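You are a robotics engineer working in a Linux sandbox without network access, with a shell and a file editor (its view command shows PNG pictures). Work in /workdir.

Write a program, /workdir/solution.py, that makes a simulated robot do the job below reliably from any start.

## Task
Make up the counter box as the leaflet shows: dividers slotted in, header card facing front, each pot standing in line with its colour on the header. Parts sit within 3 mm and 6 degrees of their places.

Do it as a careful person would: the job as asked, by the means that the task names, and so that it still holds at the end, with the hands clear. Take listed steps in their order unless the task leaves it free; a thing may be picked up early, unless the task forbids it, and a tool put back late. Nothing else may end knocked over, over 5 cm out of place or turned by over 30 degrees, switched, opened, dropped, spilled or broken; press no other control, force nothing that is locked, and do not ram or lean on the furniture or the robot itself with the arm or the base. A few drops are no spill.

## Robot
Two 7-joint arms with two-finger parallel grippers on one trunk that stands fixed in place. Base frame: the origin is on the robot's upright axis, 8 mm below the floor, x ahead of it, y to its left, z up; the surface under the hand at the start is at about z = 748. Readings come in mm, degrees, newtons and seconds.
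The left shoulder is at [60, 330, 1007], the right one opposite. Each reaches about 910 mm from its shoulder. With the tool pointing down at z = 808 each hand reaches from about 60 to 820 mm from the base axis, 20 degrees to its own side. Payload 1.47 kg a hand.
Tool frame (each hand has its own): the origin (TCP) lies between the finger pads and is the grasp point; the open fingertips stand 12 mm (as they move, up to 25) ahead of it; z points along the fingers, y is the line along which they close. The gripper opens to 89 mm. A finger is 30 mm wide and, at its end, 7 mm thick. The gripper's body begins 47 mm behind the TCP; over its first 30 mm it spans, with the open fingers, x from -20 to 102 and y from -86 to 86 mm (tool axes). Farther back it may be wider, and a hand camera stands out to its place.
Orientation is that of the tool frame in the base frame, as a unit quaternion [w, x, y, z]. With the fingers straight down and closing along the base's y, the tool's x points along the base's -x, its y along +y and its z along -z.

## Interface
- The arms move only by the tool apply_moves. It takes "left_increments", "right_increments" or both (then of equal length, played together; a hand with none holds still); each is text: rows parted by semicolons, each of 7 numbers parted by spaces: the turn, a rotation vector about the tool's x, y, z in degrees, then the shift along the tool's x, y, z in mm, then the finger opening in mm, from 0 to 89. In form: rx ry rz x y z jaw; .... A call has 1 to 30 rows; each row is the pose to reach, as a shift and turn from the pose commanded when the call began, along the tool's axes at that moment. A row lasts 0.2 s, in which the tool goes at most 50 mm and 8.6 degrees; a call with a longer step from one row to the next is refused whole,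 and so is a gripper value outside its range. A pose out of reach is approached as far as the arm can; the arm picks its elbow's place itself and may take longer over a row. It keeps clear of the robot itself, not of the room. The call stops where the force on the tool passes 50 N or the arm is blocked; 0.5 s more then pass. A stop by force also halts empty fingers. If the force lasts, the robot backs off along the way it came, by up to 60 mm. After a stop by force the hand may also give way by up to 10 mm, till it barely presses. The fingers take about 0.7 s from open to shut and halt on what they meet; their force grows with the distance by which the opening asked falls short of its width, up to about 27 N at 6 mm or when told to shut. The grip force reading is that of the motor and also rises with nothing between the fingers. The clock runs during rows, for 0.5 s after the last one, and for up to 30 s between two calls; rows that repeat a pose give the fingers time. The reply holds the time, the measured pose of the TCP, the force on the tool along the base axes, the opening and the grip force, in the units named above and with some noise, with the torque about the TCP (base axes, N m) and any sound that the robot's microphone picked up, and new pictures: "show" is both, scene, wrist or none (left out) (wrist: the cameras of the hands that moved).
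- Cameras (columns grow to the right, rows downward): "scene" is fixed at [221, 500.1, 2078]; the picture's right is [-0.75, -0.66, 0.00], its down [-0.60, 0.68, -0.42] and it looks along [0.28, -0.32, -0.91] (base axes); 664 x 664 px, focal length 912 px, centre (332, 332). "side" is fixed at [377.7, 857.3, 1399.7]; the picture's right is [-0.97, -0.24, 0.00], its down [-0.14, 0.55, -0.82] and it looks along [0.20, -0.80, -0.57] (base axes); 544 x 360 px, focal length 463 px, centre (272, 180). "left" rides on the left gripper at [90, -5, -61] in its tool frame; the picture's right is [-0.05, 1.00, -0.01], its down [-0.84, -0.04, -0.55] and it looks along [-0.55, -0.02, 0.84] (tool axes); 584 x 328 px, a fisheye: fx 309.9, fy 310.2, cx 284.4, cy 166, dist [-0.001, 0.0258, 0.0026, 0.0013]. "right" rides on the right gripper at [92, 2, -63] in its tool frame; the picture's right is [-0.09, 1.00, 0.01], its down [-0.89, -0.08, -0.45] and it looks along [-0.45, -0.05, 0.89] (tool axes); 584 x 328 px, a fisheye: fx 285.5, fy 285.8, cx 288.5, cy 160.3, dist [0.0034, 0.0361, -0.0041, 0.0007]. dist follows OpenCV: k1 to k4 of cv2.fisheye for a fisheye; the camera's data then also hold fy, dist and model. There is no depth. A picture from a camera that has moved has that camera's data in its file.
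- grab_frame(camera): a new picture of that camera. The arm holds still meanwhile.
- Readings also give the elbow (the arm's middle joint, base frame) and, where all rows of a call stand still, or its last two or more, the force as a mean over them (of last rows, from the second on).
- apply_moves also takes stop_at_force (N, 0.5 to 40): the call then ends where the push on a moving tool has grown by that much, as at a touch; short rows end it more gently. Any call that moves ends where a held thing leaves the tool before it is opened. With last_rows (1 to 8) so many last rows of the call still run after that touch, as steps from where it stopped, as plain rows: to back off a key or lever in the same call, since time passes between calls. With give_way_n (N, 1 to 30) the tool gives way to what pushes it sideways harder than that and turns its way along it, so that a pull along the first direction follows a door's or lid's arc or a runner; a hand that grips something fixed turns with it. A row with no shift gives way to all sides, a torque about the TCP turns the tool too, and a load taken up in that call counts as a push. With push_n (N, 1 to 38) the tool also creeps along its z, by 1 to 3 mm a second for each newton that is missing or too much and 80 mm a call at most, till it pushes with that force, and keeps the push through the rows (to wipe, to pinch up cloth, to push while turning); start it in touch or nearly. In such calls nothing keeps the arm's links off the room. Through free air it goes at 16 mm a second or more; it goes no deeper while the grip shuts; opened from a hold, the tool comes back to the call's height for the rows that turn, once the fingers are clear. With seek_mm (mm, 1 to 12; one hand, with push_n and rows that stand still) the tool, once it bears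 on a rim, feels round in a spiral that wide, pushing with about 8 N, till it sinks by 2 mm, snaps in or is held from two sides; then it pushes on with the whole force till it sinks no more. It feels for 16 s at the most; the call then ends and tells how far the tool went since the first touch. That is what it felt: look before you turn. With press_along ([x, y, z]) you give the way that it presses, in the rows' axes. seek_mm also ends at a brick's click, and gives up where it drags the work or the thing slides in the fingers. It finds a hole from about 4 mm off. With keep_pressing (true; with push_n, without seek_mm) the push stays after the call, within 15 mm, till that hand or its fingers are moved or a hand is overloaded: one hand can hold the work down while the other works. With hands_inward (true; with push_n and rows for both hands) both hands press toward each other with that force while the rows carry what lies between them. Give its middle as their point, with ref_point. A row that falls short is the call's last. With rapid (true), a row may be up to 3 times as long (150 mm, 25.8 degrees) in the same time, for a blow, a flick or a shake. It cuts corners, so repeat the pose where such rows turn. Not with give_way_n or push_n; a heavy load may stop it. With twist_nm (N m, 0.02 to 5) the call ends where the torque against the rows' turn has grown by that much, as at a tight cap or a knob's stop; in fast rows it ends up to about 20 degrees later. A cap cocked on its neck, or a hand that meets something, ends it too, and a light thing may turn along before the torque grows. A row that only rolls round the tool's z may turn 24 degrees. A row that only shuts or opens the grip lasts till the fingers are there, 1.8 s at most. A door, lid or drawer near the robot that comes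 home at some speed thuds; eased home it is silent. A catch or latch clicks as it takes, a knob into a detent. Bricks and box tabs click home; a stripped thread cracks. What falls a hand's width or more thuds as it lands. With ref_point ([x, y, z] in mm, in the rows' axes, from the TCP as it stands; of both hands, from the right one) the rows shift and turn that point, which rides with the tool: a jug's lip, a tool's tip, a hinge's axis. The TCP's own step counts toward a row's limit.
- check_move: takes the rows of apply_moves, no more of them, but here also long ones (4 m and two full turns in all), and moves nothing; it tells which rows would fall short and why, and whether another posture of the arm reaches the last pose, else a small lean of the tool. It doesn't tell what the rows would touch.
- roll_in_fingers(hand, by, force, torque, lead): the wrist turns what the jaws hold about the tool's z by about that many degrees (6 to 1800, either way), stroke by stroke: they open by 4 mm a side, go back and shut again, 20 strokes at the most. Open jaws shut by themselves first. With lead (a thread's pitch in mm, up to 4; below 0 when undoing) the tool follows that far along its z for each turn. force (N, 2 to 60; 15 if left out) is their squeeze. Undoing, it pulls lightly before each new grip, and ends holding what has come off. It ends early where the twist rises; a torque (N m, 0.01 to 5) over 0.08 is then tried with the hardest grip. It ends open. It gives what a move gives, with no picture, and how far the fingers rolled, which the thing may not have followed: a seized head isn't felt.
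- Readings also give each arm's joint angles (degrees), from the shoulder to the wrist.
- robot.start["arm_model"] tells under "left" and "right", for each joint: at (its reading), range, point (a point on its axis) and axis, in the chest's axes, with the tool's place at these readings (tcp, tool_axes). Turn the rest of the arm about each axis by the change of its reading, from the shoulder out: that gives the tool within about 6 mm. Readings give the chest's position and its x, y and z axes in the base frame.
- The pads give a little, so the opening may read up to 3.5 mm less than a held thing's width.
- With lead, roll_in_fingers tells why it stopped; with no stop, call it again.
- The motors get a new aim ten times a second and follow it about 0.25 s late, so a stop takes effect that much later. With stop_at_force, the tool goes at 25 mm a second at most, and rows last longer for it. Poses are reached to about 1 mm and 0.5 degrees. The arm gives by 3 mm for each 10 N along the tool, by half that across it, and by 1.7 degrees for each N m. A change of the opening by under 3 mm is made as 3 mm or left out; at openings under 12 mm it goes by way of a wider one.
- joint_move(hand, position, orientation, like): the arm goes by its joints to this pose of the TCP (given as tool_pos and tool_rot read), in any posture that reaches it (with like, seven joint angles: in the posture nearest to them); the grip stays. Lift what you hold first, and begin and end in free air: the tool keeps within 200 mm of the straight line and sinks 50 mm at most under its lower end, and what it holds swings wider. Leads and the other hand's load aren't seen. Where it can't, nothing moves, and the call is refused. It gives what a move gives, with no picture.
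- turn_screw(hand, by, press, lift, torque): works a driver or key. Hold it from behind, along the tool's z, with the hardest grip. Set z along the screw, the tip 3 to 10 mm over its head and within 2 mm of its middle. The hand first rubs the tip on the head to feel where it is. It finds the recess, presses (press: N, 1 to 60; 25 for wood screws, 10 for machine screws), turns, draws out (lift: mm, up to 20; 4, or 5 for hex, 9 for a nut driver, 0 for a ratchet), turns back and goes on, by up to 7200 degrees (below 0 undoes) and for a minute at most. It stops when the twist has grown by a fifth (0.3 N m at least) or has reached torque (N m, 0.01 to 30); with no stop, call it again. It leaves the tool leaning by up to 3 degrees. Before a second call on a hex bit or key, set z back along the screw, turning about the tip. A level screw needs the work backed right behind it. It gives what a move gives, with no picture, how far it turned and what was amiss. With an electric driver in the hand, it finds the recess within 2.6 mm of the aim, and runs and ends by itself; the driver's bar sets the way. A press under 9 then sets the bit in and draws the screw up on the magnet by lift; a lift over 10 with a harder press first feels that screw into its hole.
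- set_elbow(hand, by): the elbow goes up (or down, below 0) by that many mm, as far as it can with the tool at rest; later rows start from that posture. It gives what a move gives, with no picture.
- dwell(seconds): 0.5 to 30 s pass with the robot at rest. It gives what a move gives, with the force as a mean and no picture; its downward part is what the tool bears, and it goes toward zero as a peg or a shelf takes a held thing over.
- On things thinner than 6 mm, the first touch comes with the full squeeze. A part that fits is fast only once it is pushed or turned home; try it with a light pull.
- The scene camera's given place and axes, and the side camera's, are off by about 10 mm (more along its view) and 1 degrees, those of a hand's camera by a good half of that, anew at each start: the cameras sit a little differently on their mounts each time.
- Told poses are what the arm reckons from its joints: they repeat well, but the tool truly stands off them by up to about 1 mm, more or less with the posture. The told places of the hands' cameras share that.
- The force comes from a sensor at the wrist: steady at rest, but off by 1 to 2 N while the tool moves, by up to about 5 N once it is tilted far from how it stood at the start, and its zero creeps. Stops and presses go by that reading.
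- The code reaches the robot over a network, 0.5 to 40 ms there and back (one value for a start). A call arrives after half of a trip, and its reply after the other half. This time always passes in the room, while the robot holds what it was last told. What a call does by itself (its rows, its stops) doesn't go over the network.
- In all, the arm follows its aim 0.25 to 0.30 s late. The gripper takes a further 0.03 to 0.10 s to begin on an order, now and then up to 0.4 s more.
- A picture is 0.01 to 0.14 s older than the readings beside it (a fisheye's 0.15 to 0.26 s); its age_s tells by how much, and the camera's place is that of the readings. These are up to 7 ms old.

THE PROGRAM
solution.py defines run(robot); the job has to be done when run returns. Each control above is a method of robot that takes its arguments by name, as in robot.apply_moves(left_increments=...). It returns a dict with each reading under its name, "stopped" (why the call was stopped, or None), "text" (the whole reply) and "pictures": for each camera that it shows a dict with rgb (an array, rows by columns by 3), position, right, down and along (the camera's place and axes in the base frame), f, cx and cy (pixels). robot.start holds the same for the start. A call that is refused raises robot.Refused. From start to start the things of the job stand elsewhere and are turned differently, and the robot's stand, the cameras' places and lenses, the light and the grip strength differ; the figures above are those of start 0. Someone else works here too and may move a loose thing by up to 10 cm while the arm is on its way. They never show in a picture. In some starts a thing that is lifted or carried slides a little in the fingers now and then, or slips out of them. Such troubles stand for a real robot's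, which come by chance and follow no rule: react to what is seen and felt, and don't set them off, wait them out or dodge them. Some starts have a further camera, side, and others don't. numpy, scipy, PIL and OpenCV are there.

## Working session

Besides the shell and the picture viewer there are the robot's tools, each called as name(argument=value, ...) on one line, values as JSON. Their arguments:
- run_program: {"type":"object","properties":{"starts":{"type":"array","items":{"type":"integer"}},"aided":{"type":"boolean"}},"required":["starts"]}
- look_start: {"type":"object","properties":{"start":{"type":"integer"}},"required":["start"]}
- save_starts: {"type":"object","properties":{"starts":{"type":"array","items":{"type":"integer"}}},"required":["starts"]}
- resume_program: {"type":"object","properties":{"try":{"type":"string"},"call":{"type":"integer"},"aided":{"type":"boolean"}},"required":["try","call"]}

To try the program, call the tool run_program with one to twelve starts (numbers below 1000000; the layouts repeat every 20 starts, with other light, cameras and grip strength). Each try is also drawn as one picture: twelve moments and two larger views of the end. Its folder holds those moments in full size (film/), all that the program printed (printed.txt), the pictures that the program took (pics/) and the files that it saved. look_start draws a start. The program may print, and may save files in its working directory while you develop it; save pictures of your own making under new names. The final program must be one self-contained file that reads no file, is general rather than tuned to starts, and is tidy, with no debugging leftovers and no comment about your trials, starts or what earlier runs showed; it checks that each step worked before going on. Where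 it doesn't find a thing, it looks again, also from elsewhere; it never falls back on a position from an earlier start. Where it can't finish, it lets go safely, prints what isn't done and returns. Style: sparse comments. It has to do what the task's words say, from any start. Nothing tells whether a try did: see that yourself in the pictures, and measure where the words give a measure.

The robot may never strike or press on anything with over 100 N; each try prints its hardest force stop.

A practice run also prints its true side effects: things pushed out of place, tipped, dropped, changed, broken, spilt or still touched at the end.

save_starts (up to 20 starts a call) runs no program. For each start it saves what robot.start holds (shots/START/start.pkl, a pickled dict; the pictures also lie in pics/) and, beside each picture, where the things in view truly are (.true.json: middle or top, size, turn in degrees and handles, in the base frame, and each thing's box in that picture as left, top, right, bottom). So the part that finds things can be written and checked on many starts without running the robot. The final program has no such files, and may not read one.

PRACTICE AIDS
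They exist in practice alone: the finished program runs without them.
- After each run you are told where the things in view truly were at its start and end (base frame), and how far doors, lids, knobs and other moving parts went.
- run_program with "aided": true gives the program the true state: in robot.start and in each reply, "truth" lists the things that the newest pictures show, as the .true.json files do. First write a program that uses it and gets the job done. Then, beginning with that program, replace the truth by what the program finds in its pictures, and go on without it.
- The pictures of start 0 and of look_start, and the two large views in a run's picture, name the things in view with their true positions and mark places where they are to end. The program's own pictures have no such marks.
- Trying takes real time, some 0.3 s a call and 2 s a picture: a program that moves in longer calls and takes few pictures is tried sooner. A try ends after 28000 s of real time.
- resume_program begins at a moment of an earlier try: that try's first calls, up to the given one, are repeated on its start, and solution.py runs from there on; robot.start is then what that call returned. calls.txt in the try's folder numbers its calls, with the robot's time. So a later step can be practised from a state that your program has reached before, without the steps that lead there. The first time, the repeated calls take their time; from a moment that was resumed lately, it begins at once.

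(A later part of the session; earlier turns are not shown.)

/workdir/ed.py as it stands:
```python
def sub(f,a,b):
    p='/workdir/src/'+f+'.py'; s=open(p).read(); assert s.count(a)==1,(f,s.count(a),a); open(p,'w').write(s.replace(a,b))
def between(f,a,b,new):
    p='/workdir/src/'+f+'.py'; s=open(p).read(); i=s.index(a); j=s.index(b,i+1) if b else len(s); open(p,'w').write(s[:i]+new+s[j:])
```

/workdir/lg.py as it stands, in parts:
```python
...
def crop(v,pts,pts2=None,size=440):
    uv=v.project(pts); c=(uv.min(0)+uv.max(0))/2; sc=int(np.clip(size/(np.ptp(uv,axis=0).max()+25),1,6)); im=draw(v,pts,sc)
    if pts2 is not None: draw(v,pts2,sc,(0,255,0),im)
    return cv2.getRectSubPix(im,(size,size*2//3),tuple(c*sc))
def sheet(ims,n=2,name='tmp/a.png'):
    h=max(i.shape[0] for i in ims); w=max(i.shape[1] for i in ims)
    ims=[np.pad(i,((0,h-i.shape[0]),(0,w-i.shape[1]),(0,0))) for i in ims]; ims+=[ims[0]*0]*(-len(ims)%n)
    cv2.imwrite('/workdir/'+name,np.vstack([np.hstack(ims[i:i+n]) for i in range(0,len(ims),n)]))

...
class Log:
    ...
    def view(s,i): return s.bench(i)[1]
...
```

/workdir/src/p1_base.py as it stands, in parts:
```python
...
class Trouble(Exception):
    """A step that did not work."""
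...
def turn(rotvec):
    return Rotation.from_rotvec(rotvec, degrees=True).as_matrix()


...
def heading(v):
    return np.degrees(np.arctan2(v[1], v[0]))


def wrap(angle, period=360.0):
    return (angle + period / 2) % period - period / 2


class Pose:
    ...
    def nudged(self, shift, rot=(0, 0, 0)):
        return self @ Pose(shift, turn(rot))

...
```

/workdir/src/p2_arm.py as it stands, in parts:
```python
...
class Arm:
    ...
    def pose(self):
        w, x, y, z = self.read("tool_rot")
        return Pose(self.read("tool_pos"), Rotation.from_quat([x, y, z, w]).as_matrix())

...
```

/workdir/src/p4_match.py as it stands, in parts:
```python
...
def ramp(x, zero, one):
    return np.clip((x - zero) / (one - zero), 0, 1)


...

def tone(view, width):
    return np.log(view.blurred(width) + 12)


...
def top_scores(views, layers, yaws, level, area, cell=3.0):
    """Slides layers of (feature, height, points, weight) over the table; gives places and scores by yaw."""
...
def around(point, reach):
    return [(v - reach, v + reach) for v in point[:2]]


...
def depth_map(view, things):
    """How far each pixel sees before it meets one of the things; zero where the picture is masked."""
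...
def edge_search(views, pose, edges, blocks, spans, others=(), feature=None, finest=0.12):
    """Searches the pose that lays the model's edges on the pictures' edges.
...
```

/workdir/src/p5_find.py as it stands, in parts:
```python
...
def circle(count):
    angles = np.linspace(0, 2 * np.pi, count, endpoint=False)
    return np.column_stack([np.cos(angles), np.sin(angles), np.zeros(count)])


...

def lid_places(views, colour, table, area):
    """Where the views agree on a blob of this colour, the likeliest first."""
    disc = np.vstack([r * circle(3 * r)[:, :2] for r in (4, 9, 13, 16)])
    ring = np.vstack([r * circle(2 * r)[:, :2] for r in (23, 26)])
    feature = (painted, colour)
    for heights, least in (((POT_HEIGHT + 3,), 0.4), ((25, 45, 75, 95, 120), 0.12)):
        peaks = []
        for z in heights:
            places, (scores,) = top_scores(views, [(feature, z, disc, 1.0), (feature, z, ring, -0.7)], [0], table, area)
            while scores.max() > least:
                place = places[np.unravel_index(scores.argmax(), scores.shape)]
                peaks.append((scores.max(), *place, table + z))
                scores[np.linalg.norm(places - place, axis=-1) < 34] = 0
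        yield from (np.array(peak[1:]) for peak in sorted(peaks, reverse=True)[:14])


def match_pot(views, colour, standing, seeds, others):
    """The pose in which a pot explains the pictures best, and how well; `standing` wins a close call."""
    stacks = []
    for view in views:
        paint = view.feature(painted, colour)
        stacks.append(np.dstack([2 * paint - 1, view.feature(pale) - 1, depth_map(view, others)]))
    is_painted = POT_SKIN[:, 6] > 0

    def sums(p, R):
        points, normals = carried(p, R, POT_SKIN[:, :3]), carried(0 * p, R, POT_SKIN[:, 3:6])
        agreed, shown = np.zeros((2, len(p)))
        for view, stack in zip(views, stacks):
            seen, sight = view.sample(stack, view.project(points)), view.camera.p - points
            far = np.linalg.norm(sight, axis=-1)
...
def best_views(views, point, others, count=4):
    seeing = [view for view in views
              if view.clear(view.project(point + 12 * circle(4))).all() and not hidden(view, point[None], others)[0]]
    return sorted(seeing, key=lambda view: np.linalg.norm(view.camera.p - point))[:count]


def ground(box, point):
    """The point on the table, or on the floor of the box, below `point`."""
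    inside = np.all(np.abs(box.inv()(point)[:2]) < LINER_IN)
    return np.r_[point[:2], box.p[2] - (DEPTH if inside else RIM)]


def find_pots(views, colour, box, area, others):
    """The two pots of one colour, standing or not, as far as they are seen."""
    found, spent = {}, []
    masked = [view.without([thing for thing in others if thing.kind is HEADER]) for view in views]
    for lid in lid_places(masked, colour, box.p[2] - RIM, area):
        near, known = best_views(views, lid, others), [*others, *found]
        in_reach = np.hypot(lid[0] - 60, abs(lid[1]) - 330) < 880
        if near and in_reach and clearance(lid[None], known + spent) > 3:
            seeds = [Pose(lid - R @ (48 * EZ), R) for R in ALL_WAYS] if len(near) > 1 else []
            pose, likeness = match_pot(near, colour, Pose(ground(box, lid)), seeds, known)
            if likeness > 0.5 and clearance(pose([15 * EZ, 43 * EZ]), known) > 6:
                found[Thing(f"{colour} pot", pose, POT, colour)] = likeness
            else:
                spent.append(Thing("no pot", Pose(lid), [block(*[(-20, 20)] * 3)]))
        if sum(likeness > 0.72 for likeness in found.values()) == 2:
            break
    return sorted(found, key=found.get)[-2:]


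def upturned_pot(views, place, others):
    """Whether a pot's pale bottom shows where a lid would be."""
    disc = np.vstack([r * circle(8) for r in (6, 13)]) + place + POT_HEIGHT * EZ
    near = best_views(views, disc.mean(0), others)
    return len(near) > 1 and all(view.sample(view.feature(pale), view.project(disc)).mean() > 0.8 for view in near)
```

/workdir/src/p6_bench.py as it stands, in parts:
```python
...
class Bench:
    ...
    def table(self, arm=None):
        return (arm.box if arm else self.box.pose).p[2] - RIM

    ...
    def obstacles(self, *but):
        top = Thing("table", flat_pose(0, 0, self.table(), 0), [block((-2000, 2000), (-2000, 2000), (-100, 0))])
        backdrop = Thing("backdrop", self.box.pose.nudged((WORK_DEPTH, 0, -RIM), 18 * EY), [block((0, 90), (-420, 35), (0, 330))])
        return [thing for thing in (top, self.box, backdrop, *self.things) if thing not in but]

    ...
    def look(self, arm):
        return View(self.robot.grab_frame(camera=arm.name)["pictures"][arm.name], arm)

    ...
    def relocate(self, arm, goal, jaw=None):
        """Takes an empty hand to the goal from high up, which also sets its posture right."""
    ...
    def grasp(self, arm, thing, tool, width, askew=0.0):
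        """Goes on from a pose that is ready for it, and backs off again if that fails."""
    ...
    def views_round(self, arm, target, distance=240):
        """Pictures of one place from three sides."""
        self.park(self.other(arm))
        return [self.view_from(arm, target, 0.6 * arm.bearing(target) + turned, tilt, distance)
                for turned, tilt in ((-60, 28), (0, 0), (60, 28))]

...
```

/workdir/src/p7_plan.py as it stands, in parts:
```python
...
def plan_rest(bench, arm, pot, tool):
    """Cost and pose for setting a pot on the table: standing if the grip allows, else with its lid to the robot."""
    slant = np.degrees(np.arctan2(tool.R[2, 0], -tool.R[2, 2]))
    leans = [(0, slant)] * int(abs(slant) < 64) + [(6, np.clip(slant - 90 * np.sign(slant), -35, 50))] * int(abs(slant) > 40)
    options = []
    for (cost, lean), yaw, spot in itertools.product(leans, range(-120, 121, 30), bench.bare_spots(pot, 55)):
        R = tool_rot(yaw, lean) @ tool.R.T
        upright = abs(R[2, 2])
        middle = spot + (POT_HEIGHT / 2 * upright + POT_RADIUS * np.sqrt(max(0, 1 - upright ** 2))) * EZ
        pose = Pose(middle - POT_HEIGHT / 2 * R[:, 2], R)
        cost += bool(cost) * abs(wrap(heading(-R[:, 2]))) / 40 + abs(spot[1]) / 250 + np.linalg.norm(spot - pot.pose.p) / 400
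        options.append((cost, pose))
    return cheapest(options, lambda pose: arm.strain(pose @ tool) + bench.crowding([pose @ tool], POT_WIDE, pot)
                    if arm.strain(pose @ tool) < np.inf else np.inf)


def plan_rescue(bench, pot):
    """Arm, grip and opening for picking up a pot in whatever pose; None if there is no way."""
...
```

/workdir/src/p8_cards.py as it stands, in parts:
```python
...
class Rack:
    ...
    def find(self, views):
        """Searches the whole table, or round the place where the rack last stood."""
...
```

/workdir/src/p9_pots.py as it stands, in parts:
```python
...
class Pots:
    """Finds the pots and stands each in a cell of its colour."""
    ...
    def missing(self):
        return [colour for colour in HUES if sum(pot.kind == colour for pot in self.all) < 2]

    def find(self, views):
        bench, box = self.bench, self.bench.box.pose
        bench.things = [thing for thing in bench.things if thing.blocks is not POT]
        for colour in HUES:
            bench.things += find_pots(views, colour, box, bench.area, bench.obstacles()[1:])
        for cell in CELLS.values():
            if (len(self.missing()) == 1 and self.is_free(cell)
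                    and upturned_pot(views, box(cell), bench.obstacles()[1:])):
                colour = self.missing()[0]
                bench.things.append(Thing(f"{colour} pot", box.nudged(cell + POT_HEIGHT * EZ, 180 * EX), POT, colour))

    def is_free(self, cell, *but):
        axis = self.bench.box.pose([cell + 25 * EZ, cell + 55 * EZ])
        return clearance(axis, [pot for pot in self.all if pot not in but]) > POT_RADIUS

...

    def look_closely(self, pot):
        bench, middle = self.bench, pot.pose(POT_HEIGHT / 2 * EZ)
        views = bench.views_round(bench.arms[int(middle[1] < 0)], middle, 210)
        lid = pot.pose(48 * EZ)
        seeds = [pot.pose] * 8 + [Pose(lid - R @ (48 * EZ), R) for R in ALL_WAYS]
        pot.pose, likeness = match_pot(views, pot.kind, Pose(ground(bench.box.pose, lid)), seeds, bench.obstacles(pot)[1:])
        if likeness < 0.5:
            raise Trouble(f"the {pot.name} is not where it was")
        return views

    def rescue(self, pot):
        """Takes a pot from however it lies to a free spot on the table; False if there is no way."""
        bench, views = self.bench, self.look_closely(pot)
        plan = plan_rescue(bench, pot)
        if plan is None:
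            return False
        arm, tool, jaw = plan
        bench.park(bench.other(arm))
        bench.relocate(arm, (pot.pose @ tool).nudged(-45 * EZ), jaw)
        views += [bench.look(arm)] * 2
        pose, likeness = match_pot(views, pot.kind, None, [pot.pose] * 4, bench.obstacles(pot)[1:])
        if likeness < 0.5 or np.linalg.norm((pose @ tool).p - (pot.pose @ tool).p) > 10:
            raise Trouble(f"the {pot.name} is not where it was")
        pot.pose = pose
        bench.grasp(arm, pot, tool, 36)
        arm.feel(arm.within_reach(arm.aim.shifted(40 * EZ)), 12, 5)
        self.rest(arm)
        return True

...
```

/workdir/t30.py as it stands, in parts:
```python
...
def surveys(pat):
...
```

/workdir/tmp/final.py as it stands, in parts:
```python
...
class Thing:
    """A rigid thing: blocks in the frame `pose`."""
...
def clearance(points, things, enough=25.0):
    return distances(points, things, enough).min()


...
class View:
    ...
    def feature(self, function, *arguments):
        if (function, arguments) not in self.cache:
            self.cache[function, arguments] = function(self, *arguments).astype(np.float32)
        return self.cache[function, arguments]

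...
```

```bash
cd /workdir && cat > t31.py <<'E'
from t30 import *
ims=[]
for run,ids,b,V,T in itertools.chain(surveys('015_start9'),surveys('015_start16')):
    if ids[0] not in(45,81): continue
    for t in T:
        if t['tilt']==180:
            P=Pose(np.array(t['centre'])+29*EZ,turn(180*EX)); k=[u for u in b.obstacles()[1:] if u.blocks is not POT]; c=t['name'].split()[0]
            near=best_views(V,P(25*EZ),k); print(run,t['name'],b.box.pose.inv()(P.p).round(),len(near),match_pot(near,c,None,[P],k)[1])
            for z in(8,15,25,45):
              pl,(sc,)=top_scores(V,[((painted,c),z,np.vstack([r * circle(3 * r)[:, :2] for r in (4, 9, 13, 16)]),1.),((painted,c),z,np.vstack([r * circle(2 * r)[:, :2] for r in (23, 26)]),-.7)],[0],b.table(),around(P.p,30)); print('   ',z,sc.max().round(2),pl[np.unravel_index(sc.argmax(),sc.shape)]-P.p[:2],end='')
            print()
            ims+=[crop(v,P(POT_SKIN[::9,:3]),size=330) for v in near]
sheet(ims,4)
E
python t31.py
```

```text
      match gold 4 [(-182, -0.55)] [441. -80. 781.] 137
015_start9 gold bolt pot [-162.  -25.    8.] 4 -0.5488473292549642
    8 0.07 [3. 9.]    15 0.05 [ 6. 12.]    25 0.04 [12. 24.]    45 0.02 [30. 21.]
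      match gold 4 [(-347, -0.33)] [ 562. -340.  771.] 175
015_start16 gold bolt pot [ -33. -242.    8.] 4 -0.3280801419427987
    8 0.19 [3. 9.]    15 0.17 [ 0. 15.]    25 0.17 [ 3. 30.]    45 0.07 [ 3. 30.]
      match purple 4 [(587, 0.43)] [ 511. -342.  770.] 177
015_start16 purple bolt pot [ -82. -248.    8.] 4 0.43063646124946614
    8 0.28 [0. 9.]    15 0.26 [ 3. 18.]    25 0.25 [ 6. 30.]    45 0.08 [ 9. 30.]
```

View /workdir/tmp/a.png

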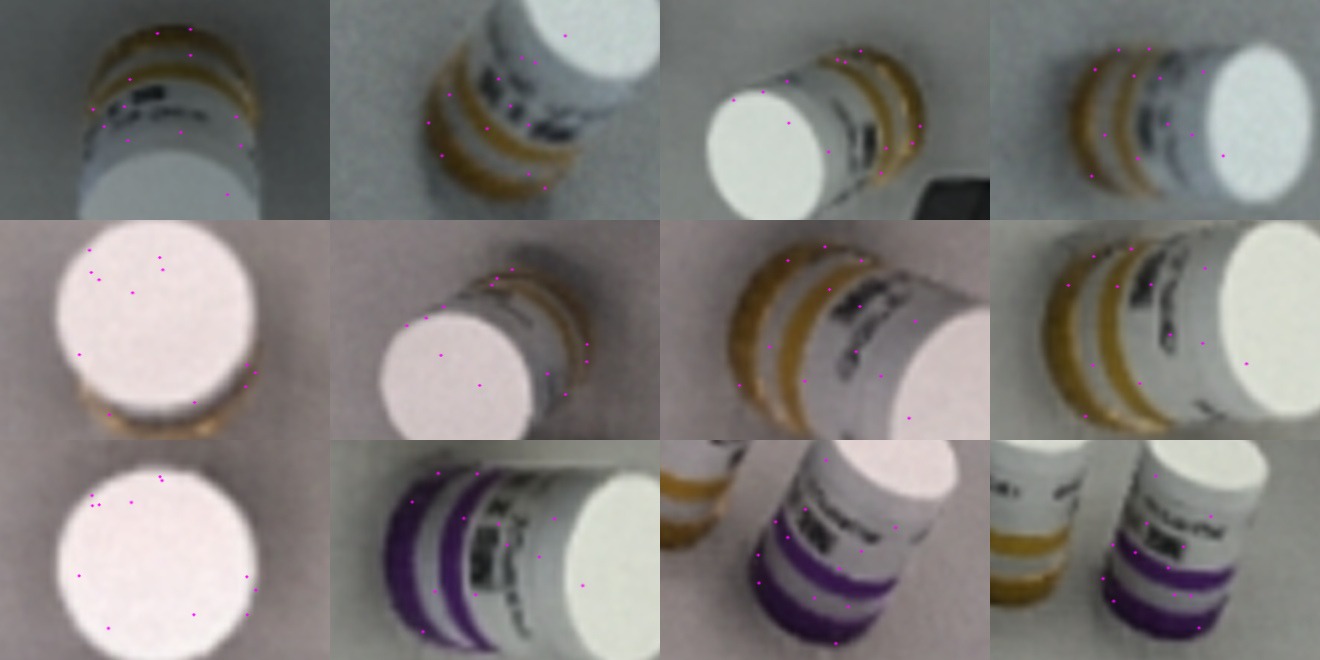

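```bash
cd /workdir && python - <<'E'
from ed import *
sub('p4_match','def tone(view','''def whiteness(view):
    return 100 * np.log(view.colour.min(-1) + 12)


def tone(view''')
between('p5_find','def lid_places','def match_pot','''def discs(views, feature, heights, surround, least, table, area):
    """Where the views agree on a pot-sized blob of this feature, the likeliest first."""
    disc = np.vstack([r * circle(3 * r)[:, :2] for r in (4, 9, 13, 16)])
    ring = np.vstack([r * circle(2 * r)[:, :2] for r in (23, 26)])
    peaks = []
    for z in heights:
        places, (scores,) = top_scores(views, [(feature, z, disc, 1.0), (feature, z, ring, surround)], [0], table, area)
        while scores.max() > least:
            place = places[np.unravel_index(scores.argmax(), scores.shape)]
            peaks.append((scores.max(), *place, table + z))
            scores[np.linalg.norm(places - place, axis=-1) < 34] = 0
    return [np.array([x, y, z]) for _, x, y, z in sorted(peaks, reverse=True) if np.hypot(x - 60, abs(y) - 330) < 880][:14]


def lid_places(views, colour, table, area):
    yield from discs(views, (painted, colour), [POT_HEIGHT + 3], -0.7, 0.4, table, area)
    yield from discs(views, (painted, colour), [25, 45, 75, 95, 120], -0.7, 0.12, table, area)


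''')
sub('p5_find','''        in_reach = np.hypot(lid[0] - 60, abs(lid[1]) - 330) < 880
        if near and in_reach and''','''        if near and''')
sub('p5_find','''        paint = view.feature(painted, colour)
        stacks.append(np.dstack([2 * paint - 1, view.feature(pale) - 1, depth_map(view, others)]))''',
'''        depth = depth_map(view, others)
        paint = np.maximum(view.feature(painted, colour), view.feature(brown) * (depth > 2000) * (colour == "gold"))
        stacks.append(np.dstack([2 * paint - 1, view.feature(pale) - 1, depth]))''')
between('p5_find','def upturned_pot','','''def fit_upturned(views, top, box, others):
    """The pose of a pot that stands on its lid with its pale bottom near `top`; None if there is none."""
    pose = Pose(ground(box, top) + POT_HEIGHT * EZ, turn(180 * EX))
    near, out = best_views(views, pose.p, others), circle(30)
    if len(near) < 2 or clearance(pose([20 * EZ]), others) < 10:
        return None
    pose, sharpness = edge_search(near, pose, np.hstack([17.6 * out, np.cross(EZ, out)]), [], (9, 9, 0, 0, 0, 0),
                                  others, (whiteness,), 0.6)
    print('      upturned',pose.p.round(),round(sharpness,2))  #DEV
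    return pose if sharpness > 0.25 else None
''')
between('p9_pots','        for cell in CELLS.values():','    def is_free','''        if self.missing():
            for top in discs(views, (whiteness,), [POT_HEIGHT + 2], -1, 12, bench.table(), bench.area):
                pose = self.missing() and fit_upturned(views, top, box, bench.obstacles()[1:])
                if pose:
                    bench.things.append(Thing(f"{self.missing()[0]} pot", pose, POT, self.missing()[0]))

''')
between('p9_pots','    def look_closely','        plan = plan_rescue','''    def follow(self, pot, views, standing, seeds):
        """Brings the pot's pose up to date."""
        others = self.bench.obstacles(pot)[1:]
        if pot.pose.tilt > 175:
            pose = fit_upturned(views, pot.pose.p, self.bench.box.pose, others)
        else:
            pose, likeness = match_pot(views, pot.kind, standing, seeds, others)
            pose = pose if likeness > 0.5 else None
        if pose is None:
            raise Trouble(f"the {pot.name} is not where it was")
        pot.pose = pose

    def rescue(self, pot):
        """Takes a pot from however it lies to a free spot on the table; False if there is no way."""
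        bench, middle, lid = self.bench, pot.pose(POT_HEIGHT / 2 * EZ), pot.pose(48 * EZ)
        views = bench.views_round(bench.arms[int(middle[1] < 0)], middle, 210)
        seeds = [pot.pose] * 8 + [Pose(lid - R @ (48 * EZ), R) for R in ALL_WAYS]
        self.follow(pot, views, Pose(ground(bench.box.pose, lid)), seeds)
''')
between('p9_pots','        bench.relocate(arm, (pot.pose @ tool)','        bench.grasp(arm, pot, tool, 36)','''        planned = pot.pose @ tool
        bench.relocate(arm, planned.nudged(-45 * EZ), jaw)
        self.follow(pot, views + [bench.look(arm)] * 2, None, [pot.pose] * 4)
        if planned.gap(pot.pose @ tool)[0] > 10:
            raise Trouble(f"the {pot.name} has moved")
''')
E
cat > t31.py <<'E'
from t30 import *
for run,ids,b,V,T in itertools.chain(surveys('015_start9'),surveys('015_start16'),surveys('016_start103')):
    if ids[0] not in(45,79,81,114,54): continue
    P=Pots(b)
    with contextlib.redirect_stdout(io.StringIO()): P.find(V)
    print(run,[t['centre'] for t in T if t['tilt']==180],[p.pose.p.round() for p in P.all if p.pose.tilt>170])
    for p in P.all:
        if p.pose.tilt>170: plan_rescue(b,p)
    b.things=[t for t in b.things if t.pose.tilt<170]; s=io.StringIO()
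    with contextlib.redirect_stdout(s):
        for top in discs(V,(whiteness,),[60],-1,12,b.table(),b.area): fit_upturned(V,top,b.box.pose,b.obstacles()[1:]) or print('-')
    print([l.split()[-1] for l in s.getvalue().splitlines()])
E
python t31.py | tr -d "'"
```

```text
015_start9 [[461.0, -68.0, 776.0]] []
[-, -, -, -, -, -, -, -, -, -, -, 0.01, -, 0.44, -]
015_start9 [[461.0, -68.0, 776.0]] []
[-, -, -, -, -, -, -, -, -, -, -, -, 0.01, -, -]
015_start16 [[561.0, -341.0, 770.0], [511.0, -342.0, 770.0]] [array([ 511., -340.,  800.])]
   rescue plan gold pot [ 511. -340.  771.] axis [ 0. -0. -1.] right 7.6 slant -165 jaw 58 tips [ 2.  1. 39.] z [ 0.22 -0.13 -0.97] rest 1.4
[-, -, -, -, -, -, -, -, -, -, -, -, -, 0.44]
015_start16 [[561.0, -341.0, 770.0], [511.0, -342.0, 770.0]] []
[-, -, -, -, -, -, -, -, -, -, -, -, -, -]
016_start103 [] []
[-, -, -, -, -, -, -, -, 0.01, -, -, -, 0.01, -, -, -]
```

```bash
cd /workdir && python - <<'E'
from ed import *
sub('p4_match','''def tone(view''','''def whiter_than_table(view):
    white = view.feature(whiteness)
    return ramp(white - np.median(white[view.sat < 0.2]), 0, 40)


def tone(view''')
sub('p9_pots','discs(views, (whiteness,), [POT_HEIGHT + 2], -1, 12, bench.table(), bench.area)','discs(views, (whiter_than_table,), [POT_HEIGHT + 2], -1, 0.15, bench.table(), bench.area)')
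sub('p7_plan','''        cost += bool(cost) * abs(wrap(heading(-R[:, 2]))) / 40 + abs(spot[1]) / 250 + np.linalg.norm(spot - pot.pose.p) / 400
        options.append((cost, pose))''','''        cost += bool(cost) * (abs(heading(-R[:, 2])) / 40 + 8 * upright)
        options.append((cost + abs(spot[1]) / 250 + np.linalg.norm(spot - pot.pose.p) / 400, pose))''')
E
sed -i 's/(whiteness,),\[60\],-1,12/(whiter_than_table,),[60],-1,.15/' t31.py; python t31.py | tr -d "'"
```

```text
015_start9 [[461.0, -68.0, 776.0]] []
[0.45, -, 0.15, -, -, 0.12, -, 0.18, -, 0.12, -, 0.14, -, 0.16, -, 0.21, -, 0.12, -, -, 0.12, -, -]
015_start9 [[461.0, -68.0, 776.0]] []
[0.43, 0.15, -, 0.11, -, -, 0.12, -, 0.14, -, 0.17, -, 0.2, -, 0.13, -, 0.15, -, 0.12, -, -, -, -]
015_start16 [[561.0, -341.0, 770.0], [511.0, -342.0, 770.0]] [array([ 511., -340.,  800.]), array([ 561., -340.,  800.])]
   rescue plan gold pot [ 511. -340.  771.] axis [ 0. -0. -1.] left 9.9 slant -135 jaw 58 tips [ 5.  3. 36.] z [ 0.61 -0.35 -0.71] rest 3.0
   rescue plan purple pot [ 561. -340.  771.] axis [ 0. -0. -1.] right 11.6 slant 150 jaw 58 tips [-4.  1. 38.] z [-0.48 -0.13 -0.87] rest 5.2
[0.44, 0.46, -, -, 0.17, -, -, 0.14, -, -, -, -, 0.17, -, -, 0.1, -, 0.11, -]
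015_start16 [[561.0, -341.0, 770.0], [511.0, -342.0, 770.0]] [array([ 511., -340.,  800.]), array([ 561., -340.,  800.])]
   rescue plan gold pot [ 511. -340.  771.] axis [ 0. -0. -1.] left 9.9 slant -135 jaw 58 tips [ 5.  3. 36.] z [ 0.61 -0.35 -0.71] rest 3.0
   rescue plan purple pot [ 561. -340.  771.] axis [ 0. -0. -1.] right 11.6 slant 150 jaw 58 tips [-4.  1. 38.] z [-0.48 -0.13 -0.87] rest 5.2
[0.45, 0.46, -, 0.17, -, -, -, 0.15, -, -, -, 0.1, -, 0.17, -, -, -, 0.08, -]
016_start103 [] []
[-, -, -, 0.16, -, -, -, 0.08, -, -]
```

```bash
cd /workdir && ls && wc -l src/*.py && cat src/p1_base.py src/p2_arm.py
```

```text
__pycache__
build.py
dev.py
devrun.py
ed.py
exp.py
fit0.py
fit1.py
g.py
g2.py
lg.py
mont.py
pics
rep.sh
runs
score.py
shots
solution.py
src
st.py
start0
t1.py
t10.py
t11.py
t12.py
t13.py
t14.py
t15.py
t16.py
t17.py
t18.py
t19.py
t2.py
t20.py
t21.py
t22.py
t23.py
t24.py
t25.py
t26.py
t27.py
t28.py
t29.py
t3.py
t30.py
t31.py
t4.py
t5.py
t6.py
t7.py
t8.py
t9.py
tmp
v.py
x1.py
    99 src/p1_base.py
   201 src/p2_arm.py
   153 src/p2b_shapes.py
    98 src/p3_view.py
   301 src/p4_match.py
   388 src/p5_find.py
   229 src/p6_bench.py
   272 src/p7_plan.py
   343 src/p8_cards.py
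   191 src/p9_pots.py
    82 src/pz_main.py
  2357 total
"""Make up the counter box: long divider, four short dividers, ten pots, header card."""
import copy
import itertools
from contextlib import suppress
from dataclasses import dataclass, replace
from functools import lru_cache, partial

import cv2
import numpy as np
from scipy.optimize import least_squares, linear_sum_assignment
from scipy.spatial.transform import Rotation

EX, EY, EZ = np.eye(3)
OTHER = {"left": "right", "right": "left"}


class Trouble(Exception):
    """A step that did not work."""


class Dropped(Trouble):
    def __init__(self, thing, pose):
        super().__init__(f"the {thing.name} slipped out of the fingers")
        self.thing, thing.pose = thing, pose


# ---------------------------------------------------------------- geometry

def turn(rotvec):
    return Rotation.from_rotvec(rotvec, degrees=True).as_matrix()


def rotvec(R):
    return Rotation.from_matrix(R).as_rotvec(degrees=True)


def unit(v):
    return v / np.maximum(np.linalg.norm(v, axis=-1, keepdims=True), 1e-9)


def heading(v):
    return np.degrees(np.arctan2(v[1], v[0]))


def wrap(angle, period=360.0):
    return (angle + period / 2) % period - period / 2


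class Pose:
    def __init__(self, p=(0, 0, 0), R=np.eye(3)):
        self.p, self.R = np.array(p, float), np.array(R, float)

    def __matmul__(self, other):
        return Pose(self.p + self.R @ other.p, self.R @ other.R)

    def __call__(self, points):
        return np.asarray(points, float) @ self.R.T + self.p

    def inv(self):
        return Pose(-self.R.T @ self.p, self.R.T)

    def shifted(self, d):
        return Pose(self.p + d, self.R)

    def nudged(self, shift, rot=(0, 0, 0)):
        return self @ Pose(shift, turn(rot))

    def towards(self, other, t):
        return Pose(self.p + t * (other.p - self.p), self.R @ turn(t * rotvec(self.R.T @ other.R)))

    def gap(self, other):
        return np.linalg.norm(other.p - self.p), np.linalg.norm(rotvec(self.R.T @ other.R))

    @property
    def yaw(self):
        return heading(self.R[:, 0])

    @property
    def tilt(self):
        return np.degrees(np.arccos(np.clip(self.R[2, 2], -1, 1)))


def flat_pose(x, y, z, yaw):
    return Pose((x, y, z), turn(yaw * EZ))


def tool_rot(yaw, lean=0.0):
    """Fingers down, the camera on the side `yaw`, the tips leaning that way by `lean`."""
    return turn(yaw * EZ) @ turn(-lean * EY) @ np.diag([1.0, -1.0, -1.0])


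def tool_yaw(R):
    """The camera's side once the fingers are swung straight down."""
    return heading(R[:, 0] + R[2, 0] / (1.001 - R[2, 2]) * R[:, 2])


def tip_depth(jaw):
    """How far the fingertips stand ahead of the TCP; the fingers swing on links."""
    return np.sqrt(55.0 ** 2 - (jaw / 2 - 9.0) ** 2) - 30.0


# ---------------------------------------------------------------- arms

STRETCH = 648.9           # shoulder to wrist, arm straight
WRIST_BACK, WRIST_SIDE = 246.7, 76.0
OPEN = 89.0


def told_camera(picture):
    u, _, vt = np.linalg.svd(np.column_stack([picture[k] for k in ("right", "down", "along")]))
    return Pose(picture["position"], u @ vt)


class Arm:
    """Moves one hand through absolute poses and keeps track of the commanded one."""

    def __init__(self, robot, name):
        self.robot, self.name, self.reply = robot, name, robot.start
        self.side = 1.0 if name == "left" else -1.0
        model = robot.start["arm_model"][name]
        self.shoulder = np.array(robot.start["chest position"]) + model["point"][0]
        self.roll_sense = np.sign(np.dot(model["axis"][6], model["tool_axes"][2]))
        self.swing_sense = np.sign(model["axis"][0][2])
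        self.aim, self.jaw = self.pose, min(self.gap, OPEN)
        self.mount, self.box, self.board = np.zeros(6), None, None
        self.load, self.hold, self.width, self.aside = None, None, 0.0, False
        self.lens = self.pose.inv() @ told_camera(robot.start["pictures"][name])

    def read(self, key):
        return self.reply[f"{self.name}_{key}"]

    @property
    def pose(self):
        w, x, y, z = self.read("tool_rot")
        return Pose(self.read("tool_pos"), Rotation.from_quat([x, y, z, w]).as_matrix())

    @property
    def gap(self):
        return self.read("finger_gap")

    @property
    def force(self):
        return np.array(self.read("wrist_force"))

    def slack(self, pose):
        """Reach that is left over at this pose of the tool, in mm."""
        d = pose.p - self.shoulder
        along = d @ pose.R[:, 2]
        across = np.sqrt(max(d @ d - along ** 2, 0.0))
        return STRETCH - np.hypot(along - WRIST_BACK, across - WRIST_SIDE)

    def wrist(self, pose):
        """Where the forearm ends."""
        z = pose.R[:, 2]
        out = pose.p - self.shoulder
        return pose.p - WRIST_BACK * z - WRIST_SIDE * unit(out - out @ z * z)

    def strain(self, *poses):
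        """Grows as the arm nears its full stretch, a straight wrist or the wrist's stop; the wrist stays high."""
        worst = 0.0
        for pose in poses:
            slack, z = self.slack(pose), pose.R[:, 2]
            wrist = pose.p - WRIST_BACK * z - self.shoulder
            rolled = abs(wrap(tool_yaw(pose.R) - heading(wrist)))
            if slack < 8 or rolled > 135 or self.wrist(pose)[2] < self.box.p[2] + 75:
                return np.inf
            bend = 35 + 0.1 * max(0, 300 - slack) - np.degrees(np.arcsin(z @ unit(wrist * [1, 1, 0])))
            worst = max(worst, max(0, 40 - slack) / 15 + max(0, 15 - bend) / 10 + max(0, rolled - 60) / 50)
        return worst

    @property
    def awkward(self):
        joints = self.read("joint angles")
        return abs(joints[2]) > 50 or abs(joints[4]) > 100 or joints[5] < 0

    @property
    def hand(self):
        return Thing("hand", self.pose, BODY + finger_blocks(self.gap))

    @property
    def pinch(self):
        """Where the fingertips are, in the frame of the load."""
        return self.hold.inv()(tip_depth(self.width) * EZ)

    def square_up(self):
        """A card that is held by its faces lies midway between the fingers."""
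        if self.width < 6:
            normal, pinch = self.hold.R[:, 1], self.pinch * [1, 0, 1]
            R = Rotation.align_vectors([EY * np.sign(normal[1])], [normal])[0].as_matrix() @ self.hold.R
            self.hold = Pose(tip_depth(self.width) * EZ - R @ pinch, R)

    def within_reach(self, pose, margin=10.0):
        """The pose, drawn towards the shoulder as far as it has to be."""
        inward = unit((self.shoulder - pose.p) * [1, 1, 0])
        for _ in range(80):
            if self.slack(pose) >= margin:
                break
            pose = pose.shifted(4 * inward)
        return pose

    def bearing(self, point):
        return heading(point - self.shoulder)

    def eye_pose(self, target, yaw, tilt, distance):
        """The tool pose whose camera looks at `target`, `tilt` degrees from straight down towards `yaw`."""
        along = self.lens.R[:, 2]
        R = tool_rot(yaw, tilt + np.degrees(np.arctan2(-along[0], along[2])))
        return Pose(target - R @ (distance * along + self.lens.p), R)

    def play(self, rows, **options):
        """Runs (pose, jaw) rows; returns why they were stopped, if they were."""
        for first in range(0, len(rows), 30):
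            part, back = rows[first:first + 30], self.aim.inv()
            steps = [(back @ pose, jaw) for pose, jaw in part]
            text = ";".join(" ".join(f"{v:.4f}" for v in (*rotvec(s.R), *s.p, jaw)) for s, jaw in steps)
            try:
                self.reply = self.robot.apply_moves(**{f"{self.name}_increments": text}, **options)
            except self.robot.Refused as refusal:
                raise Trouble(f"a move was refused: {refusal}") from None
            self.aim, self.jaw = part[-1]
            stopped = self.reply["stopped"] or next((k for k in self.reply if "out of reach" in k), None)
            if stopped:
                self.aim = self.pose
            if self.load and ("left the tool" in str(stopped) or self.gap < self.width / 2):
                lost, self.load = self.load, None
                raise Dropped(lost, self.pose @ self.hold)
            if stopped:
                return stopped
        return None

    def rows(self, path, jaw=None, step=45.0, angle=8.0):
        jaw, here, rows = self.jaw if jaw is None else jaw, self.aim, []
        for goal in path:
            far, turned = here.gap(goal)
            count = max(1, int(np.ceil(max(far / step, turned / angle))))
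            rows += [(here.towards(goal, k / count), jaw) for k in range(1, count + 1)]
            here = goal
        return rows

    def move(self, *path, jaw=None, step=45.0, angle=8.0, rest=0, **options):
        rows = self.rows(path, jaw, step, angle)
        return self.play(rows + rows[-1:] * rest, **options)

    def glide(self, path, jaw=None, rest=0):
        """Follows closely spaced poses, with as few rows as the step limits allow."""
        kept = [self.aim]
        for pose, following in zip(path, path[1:]):
            far, turned = kept[-1].gap(following)
            if far > 41 or turned > 8:
                kept.append(pose)
        return self.move(*kept[1:], path[-1], jaw=jaw, rest=rest)

    def swing(self, goal):
        """Goes by the joints, into a posture with the elbow up and the wrist untwisted."""
        bearing = self.bearing(goal.p - WRIST_BACK * goal.R[:, 2])
        rolled = wrap(tool_yaw(goal.R) - bearing)
        like = [self.swing_sense * bearing, 20, 0, 110, 0, 60, -self.roll_sense * rolled]
        x, y, z, w = Rotation.from_matrix(goal.R).as_quat()
        try:
            self.reply = self.robot.joint_move(hand=self.name, position=goal.p.tolist(), orientation=[w, x, y, z],
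                                               like=[float(v) for v in like])
        except self.robot.Refused as refusal:
            print('   swing refused',refusal)  #DEV
            return False
        self.aim = self.pose if self.reply["stopped"] else goal
        return not self.reply["stopped"]

    def centre_wrist(self):
        angle = -self.roll_sense * self.read("joint angles")[6]
        self.play([(self.aim.nudged((0, 0, 0), EZ * angle * k / 9), self.jaw) for k in range(1, 10)])

    def feel(self, goal, force, step):
        """Goes on until something pushes back; gives how far short of the goal that was."""
        stopped = self.move(goal, step=step, stop_at_force=force)
        return np.linalg.norm(goal.p - self.pose.p) if stopped else 0.0

    def set_jaw(self, jaw):
        return self.play([(self.aim, jaw)] * 2)

    def grip(self, thing, tool, width, askew=0.0):
        """Shuts the fingers; tells whether they hold something of that width."""
        self.set_jaw(0)
        if abs(self.gap - width) < 1.5 + width / 12 + askew and self.gap > width / 2:
            self.load, self.hold, self.width = thing, tool.inv(), width
        return self.load is thing

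    def release(self, place, jaw, back=45.0):
        self.load.pose, self.load = place, None
        self.set_jaw(jaw)
        self.move(self.within_reach(self.aim.nudged(-back * EZ)), step=15, rest=2)

    def settle(self, goal):
        """Takes out what the joints' friction leaves over."""
        for _ in range(4):
            now = self.pose
            far, turned = now.gap(goal)
            if far < 0.4 and turned < 0.2 or far > 5:
                break
            self.move(self.aim.towards(self.aim @ now.inv() @ goal, 0.6))
        self.aim = goal
```

```bash
cd /workdir && cat src/p2b_shapes.py src/p3_view.py
```

```text
# ---------------------------------------------------------------- shapes

# Box frame: middle of the liner's rim, x to the back, y to the left.
RIM, DEPTH, PITCH, ROW = 48.3, 41.7, 53.0, 26.5
LINER_IN, LINER_OUT = np.array([51.4, 130.6]), np.array([55.7, 134.9])
CHANNEL = 60.0
POT_RADIUS, POT_HEIGHT = 19.0, 58.0
RACK_HEIGHT, RACK_FLOOR = 18.0, 6.0
PATCH_WIDTH, PATCH_LOW, PATCH_HIGH = 47.0, 56.0, 87.0
HUES = {"red": 2.0, "gold": 41.0, "green": 140.0, "blue": 222.0, "purple": 278.0}


@dataclass(frozen=True)
class Kind:
    """A card. Its frame lies in the middle of its lower edge, x along it, z up."""
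    name: str
    length: float
    height: float
    rack: tuple
    slots: tuple = (0.0,)
    notches: tuple = ()
    notched: tuple = (0.0, 0.0)

    @property
    def pinch(self):
        return 18.0 if self is SHORT else 21.0

    @property
    def flips(self):
        """The ways round in which it may sit."""
        return [Pose()] if self is HEADER else [Pose(), flat_pose(0, 0, 0, 180)]

    @property
    def middle(self):
        return self.height / 2 * EZ

    @property
    def block(self):
        return block((-self.length / 2, self.length / 2), (-1.5, 1.5), (0, self.height))


LONG = Kind("long divider", 269.0, 38.0, (80.0, 22.0), notches=(-79.5, -26.5, 26.5, 79.5), notched=(19.0, 38.0))
SHORT = Kind("short divider", 110.0, 38.0, (45.0, 76.0), (-54.0, -18.0, 18.0, 54.0), (0.0,), (0.0, 19.0))
HEADER = Kind("header card", 268.0, 125.0, (80.0, 22.0))


def block(x, y, z):
    return np.sort(np.array([x, y, z], float).T, axis=0)


def rack_block(kind):
    return block((-kind.rack[0], kind.rack[0]), (-kind.rack[1], kind.rack[1]),
                 (-RACK_FLOOR, RACK_HEIGHT - RACK_FLOOR))


def rack_bars(kind):
    """The rack as the bars between its slots."""
    cuts = [-kind.rack[1], *(slot + side for slot in kind.slots for side in (-2, 2)), kind.rack[1]]
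    return [block(rack_block(kind)[:, 0], y, rack_block(kind)[:, 2]) for y in zip(cuts[::2], cuts[1::2])]


def lattice(*ranges, step):
    axes = [np.linspace(lo, hi, int(np.ceil((hi - lo) / step)) + 1) for lo, hi in ranges]
    return np.stack(np.meshgrid(*axes, indexing="ij"), -1).reshape(-1, len(ranges))


def corners(b):
    return np.array(list(itertools.product(*b.T)))


def block_distance(b, points):
    d = np.maximum(b[0] - points, points - b[1])
    return np.linalg.norm(np.maximum(d, 0), axis=-1) + np.minimum(d.max(-1), 0)


def finger_blocks(jaw):
    tip, half = tip_depth(jaw), jaw / 2
    return [block(x, (s * y0, s * y1), z) for s in (-1, 1) for x, y0, y1, z in (
        ((-15, 15), half, half + 7, (tip - 10, tip)),
        ((-15, 15), half, half + 13, (tip - 44, tip - 10)),
        ((-15, 15), half, half + 28, (tip - 60, tip - 44)),
        ((-8, 8), half, half + 47, (tip - 90, tip - 60)))]


POT = [block((-a, a), (-b, b), (0, POT_HEIGHT)) for a, b in ((19, 8), (15, 15), (8, 19))]
BOX = [block((-60, 66), (-139, 139), (-RIM, -DEPTH)),
       block((-60, -LINER_IN[0]), (-139, 139), (-RIM, 0)), block((LINER_IN[0], 66), (-139, 139), (-RIM, 0)),
       block((-60, 66), (-139, -LINER_IN[1]), (-RIM, 0)), block((-60, 66), (LINER_IN[1], 139), (-RIM, 0))]
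LINER_SEAMS = [block((-x, x), (-y, y), (z - 1, z)) for (x, y), z in ((LINER_OUT, 0), (LINER_IN, -DEPTH))]
BODY = [block((-38, 38), (-57, 57), (-160, -47)), block((-63, -38), (-23, 23), (-121, -81)),
        block((68, 112), (-22, 22), (-100, -52)), block((38, 68), (-10, 10), (-130, -90)),
        block((-50, 50), (-50, 50), (-270, -160))]


def skin(blocks, step):
    """Points on the surfaces of the blocks."""
    filled = [(b, lattice(*b.T, step=step)) for b in blocks]
    return np.vstack([points[block_distance(b, points) > -1e-6] for b, points in filled])


@lru_cache(maxsize=None)
def hand_points(jaw):
    return np.vstack([skin(finger_blocks(jaw), 7.5), skin(BODY, 16)])


@dataclass(eq=False)
class Thing:
    """A rigid thing: blocks in the frame `pose`."""
    name: str
    pose: Pose
    blocks: list
    kind: object = None


def distances(points, things, enough=25.0):
    """From each point to the nearest of the things, up to `enough`."""
    least = np.full(np.shape(points)[:-1], float(enough))
    for thing in things:
        local, bounds = thing.pose.inv()(points), np.vstack(thing.blocks)
        near = np.all((local > bounds.min(0) - enough) & (local < bounds.max(0) + enough), axis=-1)
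        if near.any():
            least[near] = np.min([least[near], *(block_distance(b, local[near]) for b in thing.blocks)], axis=0)
    return least


def clearance(points, things, enough=25.0):
    return distances(points, things, enough).min()


def blocked(eye, points, blocks):
    """Whether the line of sight to each point passes through one of the blocks."""
    hit = np.zeros(len(points), bool)
    d = points - eye
    d = np.where(np.abs(d) < 1e-6, 1e-6, d)
    for b in blocks:
        t = np.sort(((b + [[0.1], [-0.1]] - eye)[:, None] / d), axis=0)
        hit |= (t[0].max(1) < np.minimum(t[1].min(1), 1.0)) & (t[1].min(1) > 0)
    return hit


def segment(a, b, step):
    """Rows of point and direction along an edge."""
    a, b = np.array(a, float), np.array(b, float)
    count = max(1, round(np.linalg.norm(b - a) / step))
    points = a + np.outer((np.arange(count) + 0.5) / count, b - a)
    return np.hstack([points, np.tile(unit(b - a), (count, 1))])


def block_edges(b, step):
    return np.vstack([segment(p, q, step) for p, q in itertools.combinations(corners(b), 2)
                      if np.count_nonzero(p != q) == 1 and np.abs(p - q).max() > 4])


# ---------------------------------------------------------------- pictures

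class View:
    """A picture with its camera; `arm.mount` corrects the told place of a hand camera."""

    def __init__(self, picture, arm=None):
        self.told, self.arm = told_camera(picture), arm
        self.tool, self.jaw = (arm.pose, arm.gap) if arm else (None, None)
        self.focal = np.array([picture["f"], picture.get("fy", picture["f"])])
        self.centre = np.array([picture["cx"], picture["cy"]])
        self.dist = np.array(picture["dist"]) if picture.get("model") == "fisheye" else None
        self.rgb = np.asarray(picture["rgb"], np.float32)
        self.size = np.array(self.rgb.shape[1::-1])
        self.cache = {}
        self.balance()
        self.free = np.ones(self.rgb.shape[:2], np.float32)
        if arm:
            self.free = self.without([Thing("fingers", self.tool, finger_blocks(self.jaw))]).free

    def without(self, things):
        """The same picture with these things masked out."""
        view, free = copy.copy(self), np.ones_like(self.free)
        for thing in things:
            for b in thing.blocks:
                points = thing.pose(lattice(*(b + [[-1.5], [1.5]]).T, step=15))
                outline = self.project(points[(points - self.camera.p) @ self.camera.R[:, 2] > 20])
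                if len(outline):
                    cv2.fillConvexPoly(free, cv2.convexHull(np.rint(outline).astype(np.int32)), 0)
        view.free = self.free * cv2.erode(free, np.ones((7, 7)))
        return view

    def balance(self):
        """Takes the grey table as white, then works out hue and saturation."""
        smooth = cv2.GaussianBlur(self.rgb, (0, 0), 0.8) + 2
        pixels = smooth[::4, ::4].reshape(-1, 3)
        pixels = pixels[(pixels.min(1) > 45) & (pixels.max(1) < 245)]
        tint = np.log(pixels / pixels[:, 1:2]) if len(pixels) else np.zeros((1, 3))
        white = np.zeros(3)
        for width in (0.3, 0.2, 0.12, 0.08, 0.08):
            near = np.linalg.norm(tint - white, axis=1) < width
            if near.sum() > 50:
                white = np.median(tint[near], axis=0)
        self.white = np.exp(white).astype(np.float32)
        self.colour = smooth / self.white
        self.hue, self.sat, self.value = cv2.split(cv2.cvtColor(self.colour, cv2.COLOR_RGB2HSV))

    @property
    def camera(self):
        return self.told.nudged(self.arm.mount[:3], self.arm.mount[3:]) if self.arm else self.told

    def project(self, points, camera=None):
        camera = camera or self.camera
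        c = (np.asarray(points) - camera.p) @ camera.R
        if self.dist is None:
            return self.centre + self.focal * c[..., :2] / np.maximum(c[..., 2:], 1e-3)
        r = np.maximum(np.hypot(c[..., 0], c[..., 1]), 1e-9)
        t = np.arctan2(r, c[..., 2])
        bent = t * np.polyval(np.r_[self.dist[::-1], 1], np.minimum(t * t, 2.0))
        return self.centre + self.focal * c[..., :2] * (bent / r)[..., None]

    def rays(self, uv):
        xy = (np.asarray(uv, float) - self.centre) / self.focal
        if self.dist is None:
            return unit(np.concatenate([xy, np.ones_like(xy[..., :1])], -1)) @ self.camera.R.T
        t = bent = np.linalg.norm(xy, axis=-1, keepdims=True)
        for _ in range(8):
            t = bent / np.polyval(np.r_[self.dist[::-1], 1], t * t)
        return np.concatenate([unit(xy) * np.sin(t), np.cos(t)], -1) @ self.camera.R.T

    def on_level(self, uv, z):
        d, eye = self.rays(uv), self.camera.p
        return eye + d * (z - eye[2]) / np.minimum(d[..., 2:], -1e-3)

    def inside(self, uv, margin=3):
        return np.all((uv >= margin) & (uv <= self.size - 1 - margin), axis=-1)

    def clear(self, uv):
        return self.inside(uv) & (self.sample(self.free, uv, cv2.INTER_NEAREST) > 0)

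    def feature(self, function, *arguments):
        if (function, arguments) not in self.cache:
            self.cache[function, arguments] = function(self, *arguments).astype(np.float32)
        return self.cache[function, arguments]

    def blurred(self, width, feature=None):
        if (width, feature) not in self.cache:
            image = self.feature(*feature) if feature else self.rgb
            self.cache[width, feature] = cv2.GaussianBlur(image, (0, 0), 0.7 * width)
        return self.cache[width, feature]

    @staticmethod
    def sample(image, uv, mode=cv2.INTER_LINEAR):
        flat = np.clip(uv, -10, 1e4).reshape(-1, 2).astype(np.float32)
        padded = np.pad(flat, ((0, -len(flat) % 1024), (0, 0))).reshape(-1, 1024, 2)
        out = cv2.remap(image, padded, None, mode, borderMode=cv2.BORDER_REPLICATE)
        return out.reshape(-1, *image.shape[2:])[:len(flat)].reshape(*uv.shape[:-1], *image.shape[2:])
```

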